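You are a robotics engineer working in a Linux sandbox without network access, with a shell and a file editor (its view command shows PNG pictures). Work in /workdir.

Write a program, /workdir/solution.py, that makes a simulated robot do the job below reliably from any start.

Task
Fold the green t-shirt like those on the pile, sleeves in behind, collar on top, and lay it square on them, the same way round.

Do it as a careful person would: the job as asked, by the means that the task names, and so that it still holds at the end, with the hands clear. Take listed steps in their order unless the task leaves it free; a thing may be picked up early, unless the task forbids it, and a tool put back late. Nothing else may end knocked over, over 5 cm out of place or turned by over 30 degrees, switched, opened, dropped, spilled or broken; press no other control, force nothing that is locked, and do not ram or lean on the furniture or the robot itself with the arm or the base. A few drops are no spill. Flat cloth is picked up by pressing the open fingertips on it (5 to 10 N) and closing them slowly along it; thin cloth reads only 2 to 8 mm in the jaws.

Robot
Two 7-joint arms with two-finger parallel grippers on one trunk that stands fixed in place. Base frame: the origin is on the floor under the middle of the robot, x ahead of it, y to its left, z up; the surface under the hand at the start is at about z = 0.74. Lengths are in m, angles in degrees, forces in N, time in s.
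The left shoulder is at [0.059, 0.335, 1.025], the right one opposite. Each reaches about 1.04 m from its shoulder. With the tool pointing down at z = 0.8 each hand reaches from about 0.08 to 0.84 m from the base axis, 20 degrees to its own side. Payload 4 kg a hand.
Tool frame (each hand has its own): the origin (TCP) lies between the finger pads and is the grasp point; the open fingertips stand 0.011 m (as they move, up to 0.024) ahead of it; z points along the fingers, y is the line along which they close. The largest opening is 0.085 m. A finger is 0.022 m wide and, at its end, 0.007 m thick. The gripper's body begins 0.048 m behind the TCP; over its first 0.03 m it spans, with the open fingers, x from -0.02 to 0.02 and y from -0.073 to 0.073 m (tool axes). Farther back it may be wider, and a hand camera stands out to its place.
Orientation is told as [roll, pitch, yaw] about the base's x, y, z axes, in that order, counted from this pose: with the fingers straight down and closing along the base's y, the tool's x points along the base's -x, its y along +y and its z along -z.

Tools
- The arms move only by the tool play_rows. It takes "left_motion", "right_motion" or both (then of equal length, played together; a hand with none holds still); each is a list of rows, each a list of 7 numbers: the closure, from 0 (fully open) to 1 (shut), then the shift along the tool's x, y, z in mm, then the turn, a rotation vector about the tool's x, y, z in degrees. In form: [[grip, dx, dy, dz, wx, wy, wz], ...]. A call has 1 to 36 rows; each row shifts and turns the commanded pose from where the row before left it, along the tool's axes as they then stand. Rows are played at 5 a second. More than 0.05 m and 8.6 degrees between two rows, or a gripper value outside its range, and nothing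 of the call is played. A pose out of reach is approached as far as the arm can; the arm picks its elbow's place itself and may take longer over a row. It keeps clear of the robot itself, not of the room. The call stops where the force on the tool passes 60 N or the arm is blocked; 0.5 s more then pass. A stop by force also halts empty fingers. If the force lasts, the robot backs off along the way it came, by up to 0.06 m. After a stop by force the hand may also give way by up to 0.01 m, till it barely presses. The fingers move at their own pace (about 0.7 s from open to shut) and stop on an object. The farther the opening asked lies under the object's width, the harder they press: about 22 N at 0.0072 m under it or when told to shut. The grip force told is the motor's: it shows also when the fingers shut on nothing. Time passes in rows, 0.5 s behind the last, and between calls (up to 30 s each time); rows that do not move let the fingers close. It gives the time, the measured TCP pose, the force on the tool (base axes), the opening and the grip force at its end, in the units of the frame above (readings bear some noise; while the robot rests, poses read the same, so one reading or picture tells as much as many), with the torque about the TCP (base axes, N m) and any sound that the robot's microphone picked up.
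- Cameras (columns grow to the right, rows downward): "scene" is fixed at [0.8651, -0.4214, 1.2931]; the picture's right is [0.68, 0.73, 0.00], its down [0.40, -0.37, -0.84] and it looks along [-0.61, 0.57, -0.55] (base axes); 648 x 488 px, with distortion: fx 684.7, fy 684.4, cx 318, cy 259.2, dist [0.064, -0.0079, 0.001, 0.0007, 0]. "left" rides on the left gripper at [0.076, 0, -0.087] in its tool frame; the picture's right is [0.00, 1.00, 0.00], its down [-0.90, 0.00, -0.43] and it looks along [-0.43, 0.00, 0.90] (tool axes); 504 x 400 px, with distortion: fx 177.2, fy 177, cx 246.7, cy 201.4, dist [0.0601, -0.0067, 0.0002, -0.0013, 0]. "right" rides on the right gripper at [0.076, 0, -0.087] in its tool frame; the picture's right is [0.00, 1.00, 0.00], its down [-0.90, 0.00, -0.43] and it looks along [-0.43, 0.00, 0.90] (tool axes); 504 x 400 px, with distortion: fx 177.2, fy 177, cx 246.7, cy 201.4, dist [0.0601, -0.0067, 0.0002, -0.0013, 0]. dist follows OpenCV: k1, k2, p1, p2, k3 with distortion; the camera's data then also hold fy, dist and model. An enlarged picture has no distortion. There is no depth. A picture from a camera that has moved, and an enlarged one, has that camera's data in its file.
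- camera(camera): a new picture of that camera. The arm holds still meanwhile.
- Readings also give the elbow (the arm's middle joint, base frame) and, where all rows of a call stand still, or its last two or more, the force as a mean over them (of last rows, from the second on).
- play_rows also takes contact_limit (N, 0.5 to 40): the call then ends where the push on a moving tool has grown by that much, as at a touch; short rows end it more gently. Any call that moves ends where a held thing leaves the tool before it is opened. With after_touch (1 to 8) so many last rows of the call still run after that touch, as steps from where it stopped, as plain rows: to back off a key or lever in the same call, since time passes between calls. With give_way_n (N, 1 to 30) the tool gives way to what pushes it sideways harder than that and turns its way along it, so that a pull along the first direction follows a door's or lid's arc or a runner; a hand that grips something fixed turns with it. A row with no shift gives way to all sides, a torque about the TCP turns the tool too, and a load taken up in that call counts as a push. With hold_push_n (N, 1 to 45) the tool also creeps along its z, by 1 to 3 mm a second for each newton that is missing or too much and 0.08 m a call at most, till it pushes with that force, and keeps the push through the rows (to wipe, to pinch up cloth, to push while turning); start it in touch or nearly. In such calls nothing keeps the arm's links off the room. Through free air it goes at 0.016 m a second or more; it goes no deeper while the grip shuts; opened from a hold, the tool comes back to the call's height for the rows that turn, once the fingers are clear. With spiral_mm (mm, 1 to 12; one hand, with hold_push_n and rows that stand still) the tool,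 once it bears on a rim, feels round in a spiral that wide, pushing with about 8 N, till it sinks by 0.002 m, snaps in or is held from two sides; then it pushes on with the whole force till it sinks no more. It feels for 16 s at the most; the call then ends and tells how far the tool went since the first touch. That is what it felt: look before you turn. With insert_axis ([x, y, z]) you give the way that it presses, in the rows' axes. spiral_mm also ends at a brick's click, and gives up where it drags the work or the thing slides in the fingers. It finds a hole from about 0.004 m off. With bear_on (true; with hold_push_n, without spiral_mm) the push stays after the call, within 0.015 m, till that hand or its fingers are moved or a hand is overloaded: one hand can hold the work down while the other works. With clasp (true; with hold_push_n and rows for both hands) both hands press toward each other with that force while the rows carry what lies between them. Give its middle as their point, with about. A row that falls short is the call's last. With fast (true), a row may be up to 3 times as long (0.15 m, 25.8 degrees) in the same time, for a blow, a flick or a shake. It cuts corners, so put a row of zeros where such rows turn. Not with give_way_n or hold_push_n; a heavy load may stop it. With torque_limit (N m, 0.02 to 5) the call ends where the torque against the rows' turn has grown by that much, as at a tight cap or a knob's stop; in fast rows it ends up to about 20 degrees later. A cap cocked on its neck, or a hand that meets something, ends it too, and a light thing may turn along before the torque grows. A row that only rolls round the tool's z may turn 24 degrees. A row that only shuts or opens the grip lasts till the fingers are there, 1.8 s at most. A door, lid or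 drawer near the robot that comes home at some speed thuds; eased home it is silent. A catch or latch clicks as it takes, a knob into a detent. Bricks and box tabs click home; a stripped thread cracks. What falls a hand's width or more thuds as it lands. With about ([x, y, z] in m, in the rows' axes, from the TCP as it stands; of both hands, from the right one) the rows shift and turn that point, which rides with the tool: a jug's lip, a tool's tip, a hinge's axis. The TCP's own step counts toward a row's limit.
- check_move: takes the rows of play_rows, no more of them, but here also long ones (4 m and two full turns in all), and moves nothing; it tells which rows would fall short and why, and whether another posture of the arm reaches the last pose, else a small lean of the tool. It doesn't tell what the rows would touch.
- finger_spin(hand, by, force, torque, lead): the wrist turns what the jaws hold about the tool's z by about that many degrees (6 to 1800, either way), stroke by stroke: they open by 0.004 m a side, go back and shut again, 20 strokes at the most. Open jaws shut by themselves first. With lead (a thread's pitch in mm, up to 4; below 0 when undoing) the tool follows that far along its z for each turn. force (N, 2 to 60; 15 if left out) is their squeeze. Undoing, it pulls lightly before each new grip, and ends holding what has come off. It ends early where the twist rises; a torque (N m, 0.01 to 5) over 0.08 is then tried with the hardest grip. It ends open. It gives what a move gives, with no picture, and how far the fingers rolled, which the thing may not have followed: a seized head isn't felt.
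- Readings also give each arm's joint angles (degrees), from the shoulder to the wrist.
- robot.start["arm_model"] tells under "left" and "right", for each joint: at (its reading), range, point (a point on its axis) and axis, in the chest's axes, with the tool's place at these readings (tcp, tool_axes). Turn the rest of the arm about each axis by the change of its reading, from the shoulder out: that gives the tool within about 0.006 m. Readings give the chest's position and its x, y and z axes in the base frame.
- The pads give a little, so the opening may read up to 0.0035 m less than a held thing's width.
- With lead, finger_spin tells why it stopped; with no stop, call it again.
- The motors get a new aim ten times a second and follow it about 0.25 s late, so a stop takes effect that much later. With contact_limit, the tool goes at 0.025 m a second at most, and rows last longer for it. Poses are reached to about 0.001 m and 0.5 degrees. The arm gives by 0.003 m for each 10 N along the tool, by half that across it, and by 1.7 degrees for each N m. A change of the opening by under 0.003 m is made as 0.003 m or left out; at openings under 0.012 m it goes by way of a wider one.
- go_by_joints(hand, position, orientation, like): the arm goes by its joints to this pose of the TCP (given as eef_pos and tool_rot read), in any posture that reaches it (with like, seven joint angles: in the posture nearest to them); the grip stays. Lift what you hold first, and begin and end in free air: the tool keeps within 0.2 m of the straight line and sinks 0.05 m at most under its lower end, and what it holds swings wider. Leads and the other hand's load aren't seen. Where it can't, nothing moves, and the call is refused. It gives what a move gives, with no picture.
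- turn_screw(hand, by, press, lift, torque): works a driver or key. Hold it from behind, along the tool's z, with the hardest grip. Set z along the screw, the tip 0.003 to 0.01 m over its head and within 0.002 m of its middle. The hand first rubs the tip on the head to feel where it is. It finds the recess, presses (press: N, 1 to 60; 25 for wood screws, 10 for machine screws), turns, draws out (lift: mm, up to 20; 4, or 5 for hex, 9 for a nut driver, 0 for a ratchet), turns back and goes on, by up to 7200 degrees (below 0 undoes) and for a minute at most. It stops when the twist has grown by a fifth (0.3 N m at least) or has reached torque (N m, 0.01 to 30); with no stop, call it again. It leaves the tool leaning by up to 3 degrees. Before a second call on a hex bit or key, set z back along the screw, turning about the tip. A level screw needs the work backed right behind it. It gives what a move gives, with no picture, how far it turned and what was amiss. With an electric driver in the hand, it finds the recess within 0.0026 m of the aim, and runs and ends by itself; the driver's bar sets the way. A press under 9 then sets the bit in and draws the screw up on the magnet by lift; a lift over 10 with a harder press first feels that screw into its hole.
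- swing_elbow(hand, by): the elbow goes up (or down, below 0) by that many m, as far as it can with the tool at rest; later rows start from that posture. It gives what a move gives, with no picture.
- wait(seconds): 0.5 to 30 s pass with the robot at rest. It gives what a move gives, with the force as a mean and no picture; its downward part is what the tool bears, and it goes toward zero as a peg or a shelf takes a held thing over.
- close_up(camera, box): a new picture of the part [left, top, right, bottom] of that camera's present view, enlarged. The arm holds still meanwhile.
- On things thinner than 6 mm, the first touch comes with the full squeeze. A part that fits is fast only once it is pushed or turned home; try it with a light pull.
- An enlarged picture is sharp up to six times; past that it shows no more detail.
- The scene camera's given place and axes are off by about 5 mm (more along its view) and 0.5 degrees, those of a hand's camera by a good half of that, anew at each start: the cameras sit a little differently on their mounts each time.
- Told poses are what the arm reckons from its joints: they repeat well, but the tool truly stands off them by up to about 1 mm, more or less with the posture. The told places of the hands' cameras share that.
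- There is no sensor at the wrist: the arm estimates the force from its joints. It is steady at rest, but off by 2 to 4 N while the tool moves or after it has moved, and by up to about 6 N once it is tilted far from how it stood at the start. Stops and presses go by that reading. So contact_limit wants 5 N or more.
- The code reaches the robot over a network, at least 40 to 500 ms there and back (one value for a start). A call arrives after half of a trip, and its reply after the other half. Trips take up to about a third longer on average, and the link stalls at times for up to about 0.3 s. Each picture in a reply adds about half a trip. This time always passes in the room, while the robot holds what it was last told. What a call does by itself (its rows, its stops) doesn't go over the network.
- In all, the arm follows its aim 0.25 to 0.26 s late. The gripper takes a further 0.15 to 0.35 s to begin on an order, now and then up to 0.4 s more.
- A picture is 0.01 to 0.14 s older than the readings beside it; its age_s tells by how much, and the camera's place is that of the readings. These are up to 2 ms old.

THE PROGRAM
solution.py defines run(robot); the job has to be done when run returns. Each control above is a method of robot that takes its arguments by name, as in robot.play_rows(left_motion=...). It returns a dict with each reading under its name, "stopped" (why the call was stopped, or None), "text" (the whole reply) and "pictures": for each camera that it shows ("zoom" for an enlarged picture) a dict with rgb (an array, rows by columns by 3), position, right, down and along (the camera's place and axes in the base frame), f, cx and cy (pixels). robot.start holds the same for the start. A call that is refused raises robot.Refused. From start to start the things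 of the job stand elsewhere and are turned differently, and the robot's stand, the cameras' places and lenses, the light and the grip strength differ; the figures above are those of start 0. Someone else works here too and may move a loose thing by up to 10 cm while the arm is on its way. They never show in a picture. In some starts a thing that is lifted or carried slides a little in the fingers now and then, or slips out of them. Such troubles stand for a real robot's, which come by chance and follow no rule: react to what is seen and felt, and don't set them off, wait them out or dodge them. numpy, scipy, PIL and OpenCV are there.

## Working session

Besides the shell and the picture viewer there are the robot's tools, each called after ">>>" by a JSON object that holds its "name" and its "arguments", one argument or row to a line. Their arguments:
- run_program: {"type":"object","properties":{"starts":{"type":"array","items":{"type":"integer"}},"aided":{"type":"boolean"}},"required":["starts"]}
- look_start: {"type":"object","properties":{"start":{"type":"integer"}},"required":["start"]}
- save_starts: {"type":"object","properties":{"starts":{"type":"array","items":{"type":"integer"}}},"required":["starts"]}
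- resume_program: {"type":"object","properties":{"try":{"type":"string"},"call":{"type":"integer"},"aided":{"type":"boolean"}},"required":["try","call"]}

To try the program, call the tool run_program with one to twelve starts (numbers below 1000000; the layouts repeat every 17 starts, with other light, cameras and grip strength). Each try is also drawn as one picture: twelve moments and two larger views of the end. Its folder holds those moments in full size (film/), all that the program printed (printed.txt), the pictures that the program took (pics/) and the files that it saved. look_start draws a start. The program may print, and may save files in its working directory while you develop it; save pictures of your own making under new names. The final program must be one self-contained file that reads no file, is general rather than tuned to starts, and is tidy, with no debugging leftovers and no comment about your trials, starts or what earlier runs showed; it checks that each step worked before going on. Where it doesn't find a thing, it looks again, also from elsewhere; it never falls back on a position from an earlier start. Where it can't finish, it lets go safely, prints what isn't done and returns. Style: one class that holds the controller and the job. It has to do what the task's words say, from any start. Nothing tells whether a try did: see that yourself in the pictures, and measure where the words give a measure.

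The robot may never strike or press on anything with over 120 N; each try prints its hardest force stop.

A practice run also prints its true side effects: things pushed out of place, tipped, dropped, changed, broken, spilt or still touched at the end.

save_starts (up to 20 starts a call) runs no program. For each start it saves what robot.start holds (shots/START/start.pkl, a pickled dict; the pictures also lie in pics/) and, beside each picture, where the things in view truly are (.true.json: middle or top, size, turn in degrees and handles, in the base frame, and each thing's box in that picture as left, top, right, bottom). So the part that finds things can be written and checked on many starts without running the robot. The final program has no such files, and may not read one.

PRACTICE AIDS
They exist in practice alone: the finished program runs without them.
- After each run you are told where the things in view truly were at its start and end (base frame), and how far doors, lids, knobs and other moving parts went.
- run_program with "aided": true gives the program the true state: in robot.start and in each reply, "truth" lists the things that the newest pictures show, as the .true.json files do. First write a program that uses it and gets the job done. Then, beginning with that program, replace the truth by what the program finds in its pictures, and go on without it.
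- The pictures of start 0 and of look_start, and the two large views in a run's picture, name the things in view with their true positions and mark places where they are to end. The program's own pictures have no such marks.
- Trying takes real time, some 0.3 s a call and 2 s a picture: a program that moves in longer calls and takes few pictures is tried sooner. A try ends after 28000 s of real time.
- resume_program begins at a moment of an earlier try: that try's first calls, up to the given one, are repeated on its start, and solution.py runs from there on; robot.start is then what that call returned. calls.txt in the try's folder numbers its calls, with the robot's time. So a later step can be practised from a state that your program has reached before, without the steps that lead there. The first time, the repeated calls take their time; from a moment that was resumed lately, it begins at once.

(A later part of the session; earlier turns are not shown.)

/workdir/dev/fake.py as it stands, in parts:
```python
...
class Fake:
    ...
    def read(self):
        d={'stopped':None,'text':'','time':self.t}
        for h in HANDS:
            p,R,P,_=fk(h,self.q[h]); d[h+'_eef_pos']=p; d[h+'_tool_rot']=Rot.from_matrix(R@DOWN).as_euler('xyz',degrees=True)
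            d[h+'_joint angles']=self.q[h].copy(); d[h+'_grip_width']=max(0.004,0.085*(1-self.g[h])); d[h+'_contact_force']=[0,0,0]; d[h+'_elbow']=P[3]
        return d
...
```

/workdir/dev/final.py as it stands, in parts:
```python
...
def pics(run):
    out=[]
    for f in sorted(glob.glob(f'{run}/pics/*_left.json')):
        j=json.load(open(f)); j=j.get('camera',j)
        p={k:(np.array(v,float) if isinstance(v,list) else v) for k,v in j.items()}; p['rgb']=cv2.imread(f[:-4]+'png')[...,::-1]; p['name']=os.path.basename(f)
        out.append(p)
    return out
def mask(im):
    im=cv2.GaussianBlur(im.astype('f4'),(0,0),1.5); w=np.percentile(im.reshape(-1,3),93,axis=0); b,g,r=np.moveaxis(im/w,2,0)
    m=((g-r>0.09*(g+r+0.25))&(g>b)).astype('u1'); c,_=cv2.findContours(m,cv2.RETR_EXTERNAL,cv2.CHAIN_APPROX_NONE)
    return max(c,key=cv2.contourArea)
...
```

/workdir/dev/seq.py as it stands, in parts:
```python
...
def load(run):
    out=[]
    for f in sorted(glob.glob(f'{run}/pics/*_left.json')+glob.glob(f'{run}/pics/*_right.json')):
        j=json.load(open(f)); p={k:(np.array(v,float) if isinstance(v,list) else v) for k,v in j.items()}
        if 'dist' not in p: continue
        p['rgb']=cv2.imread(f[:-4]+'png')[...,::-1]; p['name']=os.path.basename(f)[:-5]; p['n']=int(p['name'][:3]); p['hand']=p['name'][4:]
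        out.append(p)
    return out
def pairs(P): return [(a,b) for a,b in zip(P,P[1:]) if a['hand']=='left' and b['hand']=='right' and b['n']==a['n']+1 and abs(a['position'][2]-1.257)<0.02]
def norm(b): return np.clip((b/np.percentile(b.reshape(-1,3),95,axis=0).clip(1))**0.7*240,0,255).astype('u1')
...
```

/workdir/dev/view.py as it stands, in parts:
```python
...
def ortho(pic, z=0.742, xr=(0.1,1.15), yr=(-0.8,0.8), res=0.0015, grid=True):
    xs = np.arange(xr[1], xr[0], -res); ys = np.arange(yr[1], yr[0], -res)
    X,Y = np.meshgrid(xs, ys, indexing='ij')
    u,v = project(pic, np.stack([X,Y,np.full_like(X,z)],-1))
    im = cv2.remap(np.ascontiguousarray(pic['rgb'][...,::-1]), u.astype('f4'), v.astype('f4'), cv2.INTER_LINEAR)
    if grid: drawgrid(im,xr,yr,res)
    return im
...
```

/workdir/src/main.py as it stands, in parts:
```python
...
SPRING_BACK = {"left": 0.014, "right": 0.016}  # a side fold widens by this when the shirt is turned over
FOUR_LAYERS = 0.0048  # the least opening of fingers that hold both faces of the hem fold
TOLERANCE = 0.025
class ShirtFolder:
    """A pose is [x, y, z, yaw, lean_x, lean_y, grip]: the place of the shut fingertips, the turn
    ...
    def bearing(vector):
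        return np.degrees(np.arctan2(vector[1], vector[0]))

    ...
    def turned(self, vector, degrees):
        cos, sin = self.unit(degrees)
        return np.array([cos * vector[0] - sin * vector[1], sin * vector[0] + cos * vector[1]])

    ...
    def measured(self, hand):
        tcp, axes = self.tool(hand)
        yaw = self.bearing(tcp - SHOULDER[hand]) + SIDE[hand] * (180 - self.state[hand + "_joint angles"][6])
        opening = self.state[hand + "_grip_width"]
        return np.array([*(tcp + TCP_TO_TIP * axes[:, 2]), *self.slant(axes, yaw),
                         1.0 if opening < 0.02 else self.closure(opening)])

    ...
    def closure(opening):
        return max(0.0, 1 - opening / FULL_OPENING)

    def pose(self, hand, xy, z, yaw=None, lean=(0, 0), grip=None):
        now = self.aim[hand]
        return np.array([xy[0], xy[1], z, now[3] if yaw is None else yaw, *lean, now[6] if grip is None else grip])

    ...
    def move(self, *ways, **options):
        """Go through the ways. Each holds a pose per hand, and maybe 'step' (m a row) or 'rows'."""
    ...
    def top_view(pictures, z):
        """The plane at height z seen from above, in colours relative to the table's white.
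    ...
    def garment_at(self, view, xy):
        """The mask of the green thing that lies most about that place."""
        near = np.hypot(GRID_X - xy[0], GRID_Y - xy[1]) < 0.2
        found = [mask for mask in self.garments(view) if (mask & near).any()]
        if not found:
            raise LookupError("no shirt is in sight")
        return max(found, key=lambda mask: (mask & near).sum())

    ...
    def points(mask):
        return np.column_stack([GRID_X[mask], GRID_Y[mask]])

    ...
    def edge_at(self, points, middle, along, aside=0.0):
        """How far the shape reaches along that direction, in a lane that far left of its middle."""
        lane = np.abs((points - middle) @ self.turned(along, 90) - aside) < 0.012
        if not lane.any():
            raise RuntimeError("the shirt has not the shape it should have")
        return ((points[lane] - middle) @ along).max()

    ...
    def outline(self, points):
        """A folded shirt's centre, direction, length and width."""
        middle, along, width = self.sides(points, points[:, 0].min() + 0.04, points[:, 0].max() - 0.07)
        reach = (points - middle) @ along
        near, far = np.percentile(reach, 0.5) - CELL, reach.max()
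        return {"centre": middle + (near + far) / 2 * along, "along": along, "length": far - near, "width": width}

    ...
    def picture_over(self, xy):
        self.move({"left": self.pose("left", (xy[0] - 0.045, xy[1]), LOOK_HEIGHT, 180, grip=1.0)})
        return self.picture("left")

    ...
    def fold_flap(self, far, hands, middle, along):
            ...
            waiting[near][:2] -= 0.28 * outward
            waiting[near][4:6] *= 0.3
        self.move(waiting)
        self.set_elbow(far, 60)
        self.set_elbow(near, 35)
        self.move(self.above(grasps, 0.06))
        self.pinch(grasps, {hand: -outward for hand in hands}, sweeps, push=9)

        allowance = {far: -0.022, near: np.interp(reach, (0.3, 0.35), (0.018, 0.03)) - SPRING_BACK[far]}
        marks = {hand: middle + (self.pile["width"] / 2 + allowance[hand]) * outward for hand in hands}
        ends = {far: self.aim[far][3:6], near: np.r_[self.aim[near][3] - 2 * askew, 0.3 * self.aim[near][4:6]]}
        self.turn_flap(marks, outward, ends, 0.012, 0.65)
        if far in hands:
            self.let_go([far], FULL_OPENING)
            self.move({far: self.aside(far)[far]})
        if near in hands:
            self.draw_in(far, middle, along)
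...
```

View /workdir/pics/f.png

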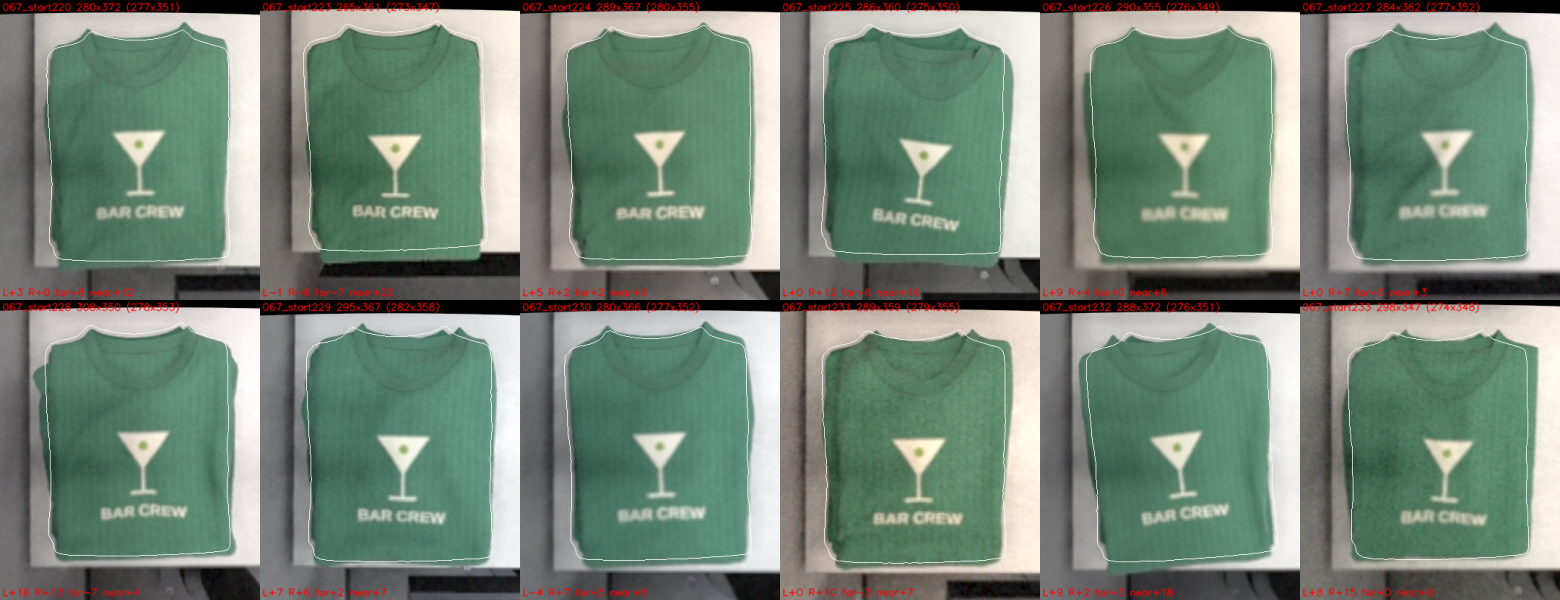

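```bash
cd /workdir/dev; python3 wid.py 053 063 064 067 >/dev/null; python3 - <<'EOF'
import pickle, numpy as np
D=pickle.load(open('/tmp/wid.pkl','rb'))
N=list(D); g=lambda k:np.array([D[n][k] for n in N])
for n in sorted(N,key=lambda n:(int(n[4:])%17,n)):
    d=D[n]; print(n,'lay%2d'%(int(n[4:])%17),'px %.2f bw %d rl %d rr %d'%(d['px']/10,d['bw'],d['rl'],d['rr']),'L',*['%4d'%d['sl%d'%i] for i in (1,3,5)],'R',*['%4d'%d['sr%d'%i] for i in (1,3,5)],'s1 %d s5 %d | L %d R %d W %d'%(d['s1'],d['s5'],d['L'],d['R'],d['W']))
for ks in (['s1'],['s5'],['s1','s5'],['s1','s3','s5'],['k2'],['s1','s5','rr','rl','bw']):
    A=np.column_stack([g(k)-g(k).mean() for k in ks]+[np.ones(len(N))]); c=np.linalg.lstsq(A,g('W')-g('pmax'),rcond=None)[0]
    print(ks,c.round(2),'sd %.1f -> %.1f'%((g('W')-g('pmax')).std(),(g('W')-g('pmax')-A@c).std()))
for ks in (['px'],['bw'],['px','bw','rl','rr','py']):
    A=np.column_stack([g(k)-g(k).mean() for k in ks]+[np.ones(len(N))]); c=np.linalg.lstsq(A,g('s5'),rcond=None)[0]
    print('s5',ks,c.round(2),'sd %.1f -> %.1f'%(g('s5').std(),(g('s5')-A@c).std()))
EOF
```

```text
053_187 lay 0 px 0.53 bw 462 rl 291 rr 281 L  121  121  121 R  124  126  125 s1 245 s5 247 | L 143 R 150 W 293
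063_204 lay 0 px 0.52 bw 475 rl 303 rr 293 L  123  120  121 R  126  133  129 s1 249 s5 250 | L 148 R 145 W 294
064_221 lay 0 px 0.52 bw 471 rl 299 rr 290 L  118  121  122 R  129  134  132 s1 248 s5 254 | L 137 R 143 W 280
053_188 lay 1 px 0.42 bw 473 rl 309 rr 302 L  127  122  122 R  124  123  121 s1 252 s5 244 | L 138 R 131 W 269
063_205 lay 1 px 0.42 bw 473 rl 303 rr 305 L  126  130  129 R  131  134  129 s1 258 s5 258 | L 157 R 149 W 307
064_222 lay 1 px 0.43 bw 465 rl 296 rr 301 L  127  128  125 R  121  116  112 s1 248 s5 238 | L 140 R 153 W 294
053_189 lay 2 px 0.41 bw 467 rl 304 rr 315 L  120  118  120 R  125  123  119 s1 246 s5 240 | L 145 R 162 W 308
063_206 lay 2 px 0.41 bw 461 rl 304 rr 337 L  124  122  117 R  121  121  119 s1 246 s5 236 | L 147 R 143 W 290
067_223 lay 2 px 0.41 bw 467 rl 300 rr 307 L  125  117  110 R  123  130  129 s1 248 s5 240 | L 135 R 130 W 265
053_190 lay 3 px 0.47 bw 479 rl 304 rr 318 L  128  131  131 R  124  123  120 s1 252 s5 252 | L 140 R 141 W 281
063_207 lay 3 px 0.47 bw 465 rl 304 rr 291 L  119  121  121 R  126  127  131 s1 246 s5 252 | L 154 R 138 W 292
067_224 lay 3 px 0.47 bw 473 rl 306 rr 302 L  117  112  113 R  124  129  130 s1 242 s5 244 | L 146 R 143 W 290
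053_191 lay 4 px 0.45 bw 474 rl 279 rr 311 L  130  129  126 R  129  129  127 s1 260 s5 254 | L 136 R 151 W 287
063_208 lay 4 px 0.45 bw 476 rl 305 rr 297 L  124  125  122 R  124  120  126 s1 248 s5 248 | L 138 R 133 W 271
067_225 lay 4 px 0.46 bw 475 rl 284 rr 291 L  122  117  109 R  129  134  128 s1 251 s5 238 | L 136 R 150 W 287
053_192 lay 5 px 0.42 bw 471 rl 325 rr 344 L  129  129  127 R  125  127  125 s1 254 s5 252 | L 145 R 142 W 288
063_209 lay 5 px 0.42 bw 475 rl 288 rr 313 L  134  129  126 R  127  123  118 s1 261 s5 245 | L 143 R 145 W 289
067_226 lay 5 px 0.42 bw 465 rl 301 rr 337 L  119  120  109 R  122  127  124 s1 242 s5 234 | L 148 R 142 W 291
063_210 lay 6 px 0.42 bw 487 rl 314 rr 315 L  134  132  126 R  127  127  129 s1 262 s5 256 | L 146 R 141 W 288
067_227 lay 6 px 0.43 bw 473 rl 319 rr 341 L  122  117  116 R  118  119  119 s1 240 s5 236 | L 138 R 146 W 285
053_194 lay 7 px 0.53 bw 463 rl 271 rr 285 L  129  128  128 R  118  119  116 s1 247 s5 244 | L 144 R 153 W 297
064_211 lay 7 px 0.52 bw 469 rl 295 rr 342 L  117  117  119 R  123  118  117 s1 241 s5 236 | L 141 R 134 W 275
067_228 lay 7 px 0.52 bw 477 rl 302 rr 294 L  119  126  130 R  124  133  134 s1 244 s5 264 | L 157 R 152 W 310
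053_195 lay 8 px 0.42 bw 471 rl 302 rr 347 L  123  119  119 R  124  121  119 s1 247 s5 239 | L 141 R 145 W 286
064_212 lay 8 px 0.41 bw 477 rl 305 rr 306 L  117  124  125 R  118  123  120 s1 236 s5 246 | L 133 R 145 W 279
067_229 lay 8 px 0.42 bw 465 rl 298 rr 317 L  122  122  121 R  125  125  124 s1 248 s5 246 | L 148 R 147 W 296
053_196 lay 9 px 0.47 bw 475 rl 305 rr 303 L  130  131  126 R  121  122  119 s1 252 s5 246 | L 148 R 133 W 281
064_213 lay 9 px 0.47 bw 459 rl 296 rr 299 L  116  122  124 R  119  119  123 s1 236 s5 248 | L 138 R 130 W 269
067_230 lay 9 px 0.47 bw 469 rl 294 rr 289 L  120  118  115 R  123  121  118 s1 244 s5 234 | L 133 R 146 W 279
053_197 lay10 px 0.42 bw 469 rl 302 rr 303 L  137  139  132 R  124  121  122 s1 261 s5 254 | L 152 R 151 W 304
064_214 lay10 px 0.42 bw 463 rl 307 rr 320 L  125  124  119 R  120  117  120 s1 246 s5 239 | L 140 R 153 W 293
067_231 lay10 px 0.42 bw 473 rl 301 rr 333 L  116  114  114 R  120  122  121 s1 237 s5 236 | L 139 R 149 W 289
053_198 lay11 px 0.52 bw 469 rl 297 rr 294 L  119  120  118 R  112  110  115 s1 232 s5 234 | L 134 R 140 W 275
064_215 lay11 px 0.52 bw 473 rl 288 rr 292 L  124  121  121 R  125  126  121 s1 250 s5 243 | L 142 R 141 W 283
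067_232 lay11 px 0.52 bw 469 rl 280 rr 329 L  125  120  117 R  121  113  112 s1 247 s5 230 | L 148 R 140 W 289
063_199 lay12 px 0.52 bw 467 rl 283 rr 301 L  132  129  126 R  119  123  124 s1 252 s5 251 | L 150 R 147 W 297
064_216 lay12 px 0.52 bw 475 rl 312 rr 298 L  118  118  111 R  123  123  120 s1 242 s5 232 | L 144 R 151 W 295
067_233 lay12 px 0.52 bw 471 rl 271 rr 339 L  134  141  146 R  128  127  124 s1 262 s5 271 | L 146 R 151 W 297
063_200 lay13 px 0.42 bw 465 rl 305 rr 324 L  127  123  121 R  120  122  122 s1 248 s5 244 | L 140 R 141 W 282
064_217 lay13 px 0.42 bw 463 rl 297 rr 322 L  118  120  120 R  116  120  118 s1 235 s5 238 | L 136 R 149 W 285
063_201 lay14 px 0.42 bw 469 rl 302 rr 343 L  128  119  116 R  121  128  127 s1 250 s5 244 | L 144 R 152 W 296
064_218 lay14 px 0.42 bw 468 rl 298 rr 298 L  122  119  117 R  125  132  136 s1 248 s5 254 | L 144 R 136 W 280
063_202 lay15 px 0.42 bw 471 rl 289 rr 294 L  123  121  119 R  125  128  124 s1 248 s5 244 | L 155 R 146 W 302
064_219 lay15 px 0.42 bw 469 rl 292 rr 331 L  126  123  116 R  113  126  123 s1 240 s5 240 | L 145 R 139 W 284
063_203 lay16 px 0.42 bw 477 rl 306 rr 342 L  127  126  124 R  123  119  120 s1 250 s5 244 | L 151 R 156 W 308
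067_220 lay16 px 0.41 bw 477 rl 308 rr 347 L  122  118  122 R  124  121  118 s1 246 s5 241 | L 141 R 138 W 280
['s1'] [ 0.51 12.  ] sd 10.0 -> 9.4
['s5'] [ 0.37 12.  ] sd 10.0 -> 9.5
['s1', 's5'] [ 0.38  0.19 12.  ] sd 10.0 -> 9.3
['s1', 's3', 's5'] [ 0.15  0.51 -0.12 12.  ] sd 10.0 -> 9.1
['k2'] [ 1. 12.] sd 10.0 -> 7.5
['s1', 's5', 'rr', 'rl', 'bw'] [ 0.37  0.25  0.07 -0.11 -0.24 12.  ] sd 10.0 -> 9.0
s5 ['px'] [  2.92 245.1 ] sd 8.4 -> 8.3
s5 ['bw'] [  0.42 245.1 ] sd 8.4 -> 8.1
s5 ['px', 'bw', 'rl', 'rr', 'py'] [ 7.900e-01  4.500e-01 -9.000e-02 -8.000e-02  1.470e+00  2.451e+02] sd 8.4 -> 7.8
```

```bash
cd /workdir; cat dev/seq.py | head -30; python3 dev/seq.py 067_start228 067_start233 067_start225
```

```text
"""seq.py RUN_start.. : top views of the stages of plain runs"""
import sys; sys.path[:0]=['/workdir/dev','/workdir/src']
from view import *
import glob, json, os
def load(run):
    out=[]
    for f in sorted(glob.glob(f'{run}/pics/*_left.json')+glob.glob(f'{run}/pics/*_right.json')):
        j=json.load(open(f)); p={k:(np.array(v,float) if isinstance(v,list) else v) for k,v in j.items()}
        if 'dist' not in p: continue
        p['rgb']=cv2.imread(f[:-4]+'png')[...,::-1]; p['name']=os.path.basename(f)[:-5]; p['n']=int(p['name'][:3]); p['hand']=p['name'][4:]
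        out.append(p)
    return out
def pairs(P): return [(a,b) for a,b in zip(P,P[1:]) if a['hand']=='left' and b['hand']=='right' and b['n']==a['n']+1 and abs(a['position'][2]-1.257)<0.02]
def norm(b): return np.clip((b/np.percentile(b.reshape(-1,3),95,axis=0).clip(1))**0.7*240,0,255).astype('u1')
if __name__=='__main__':
    rows=[]
    for r in [r for a in sys.argv[1:] for r in sorted(glob.glob(f'/workdir/runs/{a}*'))]:
        P=load(r); pr=[p for p in pairs(P) if p[0]['n']>50]
        y=(pr[0][0]['position'][1]+pr[0][1]['position'][1])/2; x=pr[0][0]['position'][0]
        kw=dict(xr=(x-0.35,x+0.42),yr=(y-0.34,y+0.34),res=0.0022,grid=False); ims=[]
        for a,b in [pr[0],pr[-2],pr[-1]]:
            A,B=norm(ortho(a,0.746,**kw)),norm(ortho(b,0.746,**kw)); w=A.shape[1]//2; A[:,w:]=B[:,w:]; ims.append(A)
        pk=[p for p in P if p['n']>pr[-1][1]['n'] and p['hand']=='left']
        ims.append(norm(ortho(pk[0],0.755,**kw)))
        c=pk[-1]['position'][:2]; ims.append(norm(ortho(pk[-1],0.795,xr=(c[0]-0.35,c[0]+0.42),yr=(c[1]-0.34,c[1]+0.34),res=0.0022,grid=False)))
        row=np.hstack(ims); cv2.putText(row,os.path.basename(r),(3,14),0,.5,(0,0,255),1,cv2.LINE_AA); rows.append(row)
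    cv2.imwrite('/workdir/pics/o.png',np.vstack(rows))
```

View /workdir/pics/o.png

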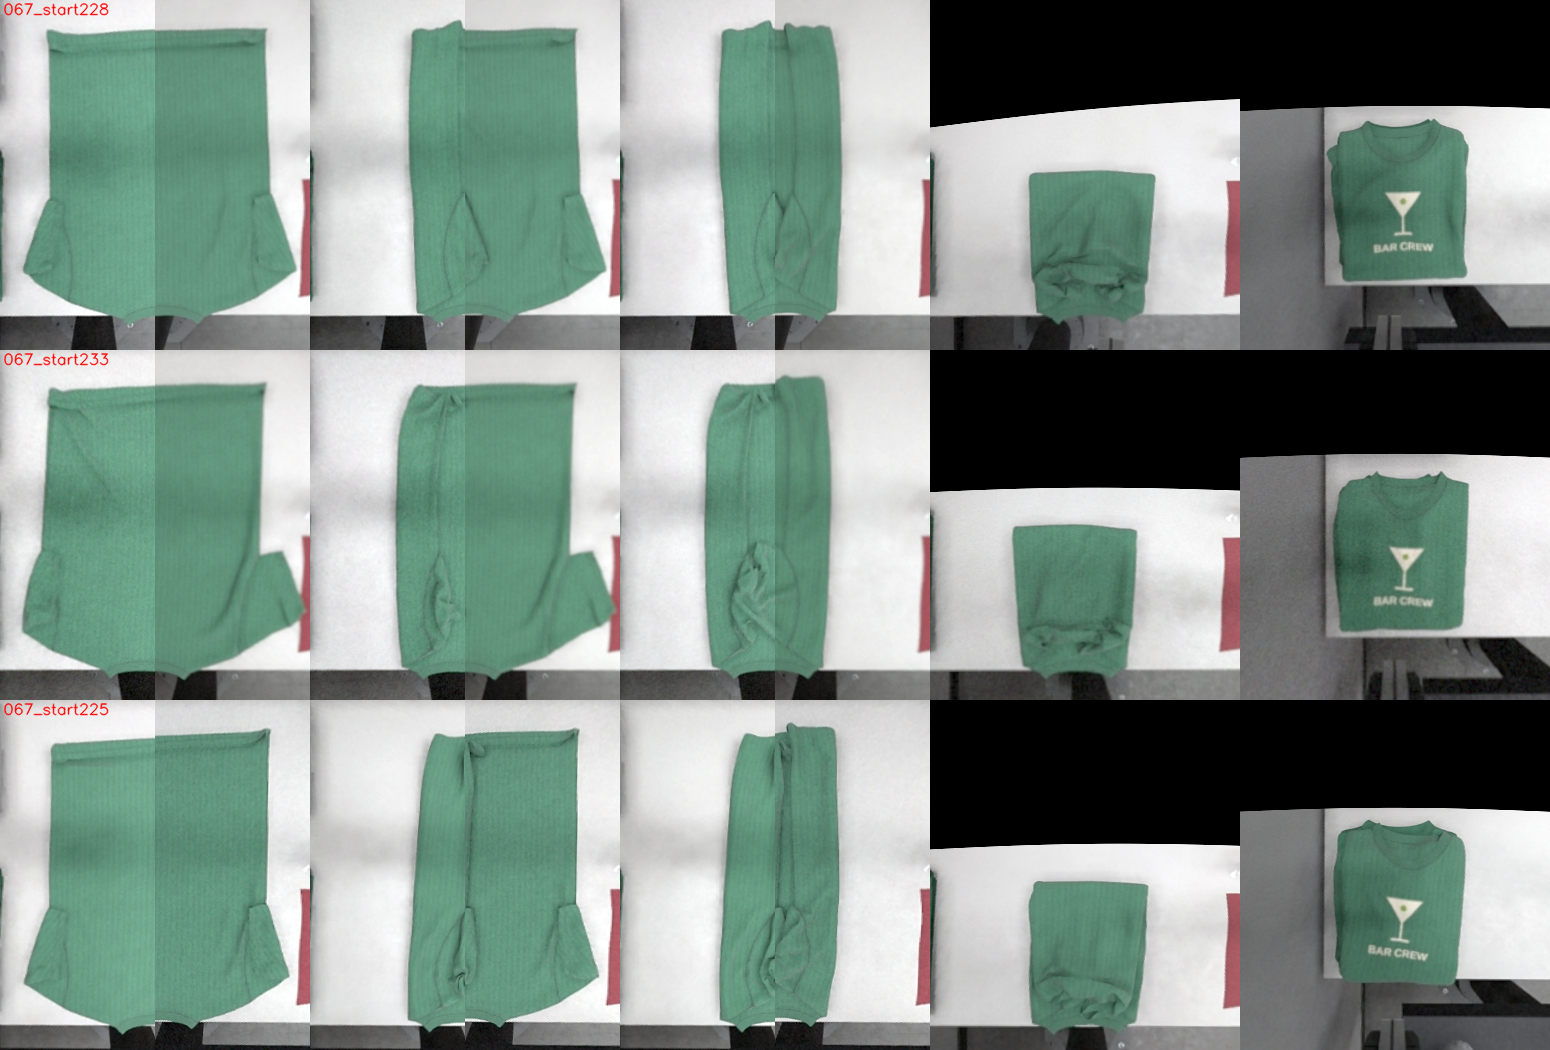

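```bash
cd /workdir; cat > dev/pileof.py <<'EOF'
"""pileof.py RUN_start: the bare pile as the program measured it"""
from reg import *
r=glob.glob(f'/workdir/runs/{sys.argv[1]}*')[0]; P=load(r); prs=pairs(P)
over=[p for p in P if p['hand']=='left' and p['n']>prs[-1][1]['n'] and abs(p['position'][2]-1.257)<.02]
bare=over[-3]; o=k.outline(k.points(k.garment_at(k.top_view([bare],.774),bare['position'][:2]+(-0.031,0))))
print('PILE =',{n:np.round(v,4).tolist() for n,v in o.items()})
EOF
cat > dev/e70.py <<'EOF'
def run(robot):
    k = ShirtFolder(robot); pile = {n: np.array(v) for n, v in PILE.items()}; pile["top"] = 0.78
    c, al = pile["centre"], pile["along"]; out = k.turned(al, -90)
    def look(label):
        p = k.picture_over(c); pts = k.points(k.garment_at(k.top_view([p], 0.792), c))
        lanes = np.arange(-0.15, 0.14, 0.03)
        print(label, "R", [int(1000 * (k.edge_at(pts, c + u * al, out) - pile["width"] / 2)) for u in lanes], "L", [int(1000 * (k.edge_at(pts, c + u * al, -out) - pile["width"] / 2)) for u in lanes])
        return pts
    pts = look("before")
    for n in range(2):
        over = (pts - c) @ out - pile["width"] / 2
        u = np.median((pts[over > over.max() - 0.005] - c) @ al)
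        edge = c + u * al + pile["width"] / 2 * out
        at = lambda d, z: {"left": k.pose("left", edge + d * out, z, 90 + k.bearing(al), 20 * out, k.closure(0.05))}
        k.move(at(0.045, 0.9), at(0.045, 0.768), {**at(0.011, 0.768), "step": 0.008}, {**at(0.011, 0.768), "rows": 2})
        print(k.state["left_contact_force"], k.measured("left").round(3))
        cv2.imwrite("snap%d.png" % n, np.asarray(robot.camera(camera="left")["pictures"]["left"]["rgb"])[..., ::-1])
        k.move({**at(0.04, 0.768), "step": 0.015}, at(0.045, 0.9))
        pts = look("after")
EOF
(cat src/main.py; cd dev; python3 pileof.py 067_start228; cat e70.py) > solution.py; grep PILE solution.py | head -1; tail -1 runs/067_start228/calls.txt
```

```text
PILE = {'centre': [0.5228, 0.3305], 'along': [0.9998, 0.018], 'length': 0.3521, 'width': 0.274}
119 273.5 s camera
```

>>> {"name": "resume_program", "arguments": {
  "try": "067_start228",
  "call": 119
}}

```text
start 228: the program ran to its end; ended at 296 s after 12 calls; force stops 0; side effects: none; picture: runs/068_start228/film.png
truly, at the start (base frame, m): green t-shirt middle [0.538, -0.135, 0.753], its own corners (two of the hem, then the upper outer ends) [[0.718, -0.372, 0.742], [0.747, 0.051, 0.741], [0.43, 0.129, 0.75], [0.414, -0.359, 0.778]], the middle of its top edge [0.402, -0.115, 0.742], 46% lying open; small martini glass middle [0.667, -0.495, 0.796], turned 90.0 degrees; carafe stopper middle [0.66, -0.568, 0.758], turned 90.0 degrees; napkin middle [0.479, -0.595, 0.74], its own corners [[0.345, -0.459, 0.741], [0.341, -0.719, 0.742], [0.604, -0.726, 0.741], [0.608, -0.466, 0.741]], 100% lying open; atomiser cap middle [0.66, -0.622, 0.764], turned 90.0 degrees; small holder middle [0.66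, -0.596, 0.746], turned -90.0 degrees; copper cup middle [0.667, -0.696, 0.761], turned 90.0 degrees; folded green t-shirt middle [0.523, 0.326, 0.769], turned -89.0 degrees; folded green t-shirt middle [0.541, 0.331, 0.749], turned -91.0 degrees
truly, at the end (base frame, m): green t-shirt middle [0.5, 0.331, 0.793], its own corners (two of the hem, then the upper outer ends) [[0.646, 0.449, 0.781], [0.673, 0.249, 0.781], [0.589, 0.315, 0.8], [0.581, 0.353, 0.808]], the middle of its top edge [0.675, 0.335, 0.781], 28% lying open; folded green t-shirt middle [0.522, 0.336, 0.769], turned -88.0 degrees; folded green t-shirt middle [0.54, 0.336, 0.749], turned -91.0 degrees
before R [6, 1, 4, 6, 9, 9, 10, 10, 15, 15] L [-6, -5, -2, 1, 6, 10, 12, 11, 20, 12]
[2.1, -4.4, 0.4] [  0.62    0.182   0.769  91.236   0.627 -20.191   0.408]
after R [4, 0, 0, 0, 3, 1, 1, -3, 3, 3] L [-4, -3, 2, 7, 11, 18, 19, 19, 30, 10]
[-0.4, -4.8, 1.5] [  0.485   0.181   0.769  91.294  -0.124 -20.008   0.408]
after R [-1, -6, -5, -5, -4, -4, -3, -5, 1, 1] L [0, 0, 7, 11, 16, 20, 23, 23, 32, 22]
```

```bash
cd /workdir; cp src/main.py solution.py; cat > dev/big.py <<'EOF'
"""big.py RUN_start..: last picture over the pile, enlarged and with local contrast"""
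from final import *
ims=[]
for r in [r for a in sys.argv[1:] for r in sorted(glob.glob(f'/workdir/runs/{a}*'))]:
    P=[p for p in pics(r) if 'dist' in p]; last=P[-1]; c=last['position'][:2]+(-0.031,0)
    prev=[p for p in P[:-1] if np.linalg.norm(p['position']-last['position'])<0.05]
    kw=dict(xr=(c[0]-0.21,c[0]+0.21),yr=(c[1]-0.175,c[1]+0.175),res=0.0009,grid=False)
    a=ortho(prev[-1],0.774,**kw); b=ortho(last,0.792,**kw); ca=mask(a)
    g=cv2.GaussianBlur(b[...,1].astype('f4'),(0,0),1.2); m=cv2.drawContours(np.zeros(g.shape,'u1'),[mask(b)],0,1,-1)>0
    lo,hi=np.percentile(g[m],(3,88)); o=cv2.cvtColor(np.clip((g-lo)/(hi-lo)*170+35,0,255).astype('u1'),cv2.COLOR_GRAY2BGR); o[~m]=255
    cv2.drawContours(o,[ca],0,(0,0,255),1); cv2.putText(o,os.path.basename(r),(3,14),0,.5,(255,0,0),1,cv2.LINE_AA); ims.append(o[:465,:388])
while len(ims)%4: ims.append(ims[0]*0)
cv2.imwrite('/workdir/pics/b.png',np.vstack([np.hstack(ims[k:k+4]) for k in range(0,len(ims),4)]))
EOF
cd dev; python3 big.py 067_start228 067_start233 067_start225 067_start226 067_start229 067_start232 064_start216 064_start222
```

```text
(no output)
```

View /workdir/pics/b.png

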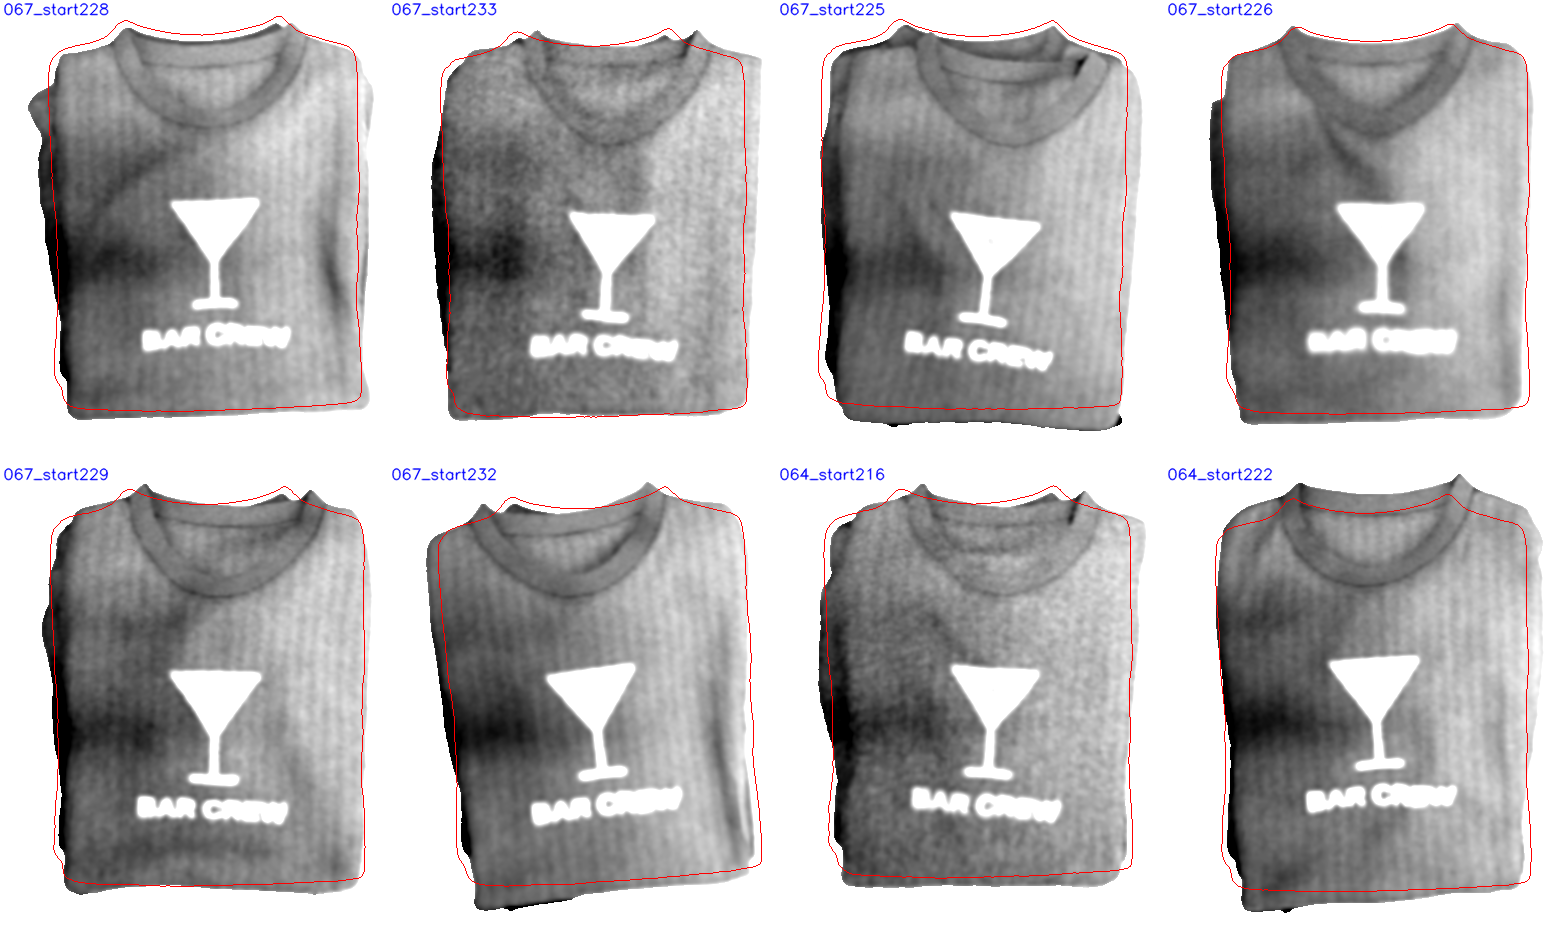

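```bash
cd /workdir/dev; cat > prof2.py <<'EOF'
from reg import *
out={}
for r in [r for a in sys.argv[1:] for r in sorted(glob.glob(f'/workdir/runs/{a}*'))]:
    P=load(r); prs=pairs(P); last=P[-1]
    over=[p for p in P if p['hand']=='left' and p['n']>prs[-1][1]['n'] and abs(p['position'][2]-1.257)<.02]
    if len(over)<5: continue
    bare=over[-3]; pm=k.points(k.garment_at(k.top_view([bare],.774),bare['position'][:2]+(-0.031,0))); pile=k.outline(pm); pc,pa=pile['centre'],pile['along']
    f=k.points(k.garment_at(k.top_view([last],.792),pc)); row=[]
    for pts in (f,pm):
        u,v=(pts-pc)@pa,(pts-pc)@k.turned(pa,90)*1000
        row.append([[ (s*v[np.abs(u-x)<.006]).max() for x in np.arange(-.15,.131,.028)] for s in (1,-1)])
    out.setdefault(r.split('/')[-1][:3],[]).append(row)
np.set_printoptions(linewidth=200,precision=0,suppress=True)
for n,a in out.items():
    a=np.array(a); print(n,'L',a[:,0,0].mean(0),'R',a[:,0,1].mean(0))
a=np.concatenate(list(out.values())); print('sd  L',a[:,0,0].std(0),'R',a[:,0,1].std(0)); print('pil L',a[:,1,0].mean(0),'R',a[:,1,1].mean(0))
EOF
python3 prof2.py 053 063 064 067
```

```text
053 L [128. 132. 131. 133. 136. 139. 141. 142. 140. 137. 132.] R [130. 132. 133. 134. 136. 139. 141. 144. 144. 144. 141.]
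063 L [128. 133. 132. 136. 139. 142. 145. 147. 146. 142. 137.] R [131. 132. 134. 136. 138. 140. 142. 143. 144. 142. 140.]
064 L [128. 132. 131. 131. 134. 137. 138. 139. 138. 137. 135.] R [131. 131. 133. 135. 137. 139. 141. 142. 141. 141. 139.]
067 L [129. 133. 131. 133. 136. 138. 141. 142. 140. 139. 134.] R [133. 133. 134. 136. 138. 140. 142. 143. 144. 144. 141.]
sd  L [2. 1. 3. 4. 5. 5. 5. 6. 7. 7. 5.] R [3. 3. 4. 5. 5. 6. 6. 7. 7. 8. 7.]
pil L [136. 137. 135. 133. 133. 134. 136. 137. 138. 138. 138.] R [136. 135. 134. 133. 135. 134. 137. 137. 137. 137. 137.]
```

```bash
cd /workdir; sed -n 70,84p runs/067_start220/calls.txt | tr '\n' ';'; echo; python3 - <<'EOF'
s=open('src/main.py').read()
def rep(a,b):
    global s
    assert s.count(a)==1,a
    s=s.replace(a,b)
rep('FOUR_LAYERS = 0.0048','HEM_INSET = {"left": 0.026, "right": 0.023}  # at the hem a side is folded this much farther in, to stay hidden\nFOUR_LAYERS = 0.0048')
rep("allowance = {far: -0.022, near","allowance = {far: -HEM_INSET[far], near")
open('src/main.py','w').write(s)
EOF
cp src/main.py solution.py; cp src/main.py src/main_069.py; diff src/main.py src/main_067.py; awk 'length>120' solution.py | wc -l; python3 -c "import solution"
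```

```text
70 182.8 s play_rows;71 184.9 s play_rows;72 186.9 s play_rows;73 190.0 s play_rows;74 193.8 s go_by_joints;75 193.9 s camera;76 195.7 s play_rows;77 196.6 s play_rows;78 196.7 s camera;79 198.2 s play_rows;80 199.0 s play_rows;81 199.2 s camera;82 202.1 s play_rows;83 203.7 s play_rows;84 207.9 s play_rows;
29d28
< HEM_INSET = {"left": 0.026, "right": 0.023}  # at the hem a side is folded this much farther in, to stay hidden
638c637
<         allowance = {far: -HEM_INSET[far], near: np.interp(reach, (0.3, 0.35), (0.018, 0.03)) - SPRING_BACK[far]}
---
>         allowance = {far: -0.022, near: np.interp(reach, (0.3, 0.35), (0.018, 0.03)) - SPRING_BACK[far]}
0
```

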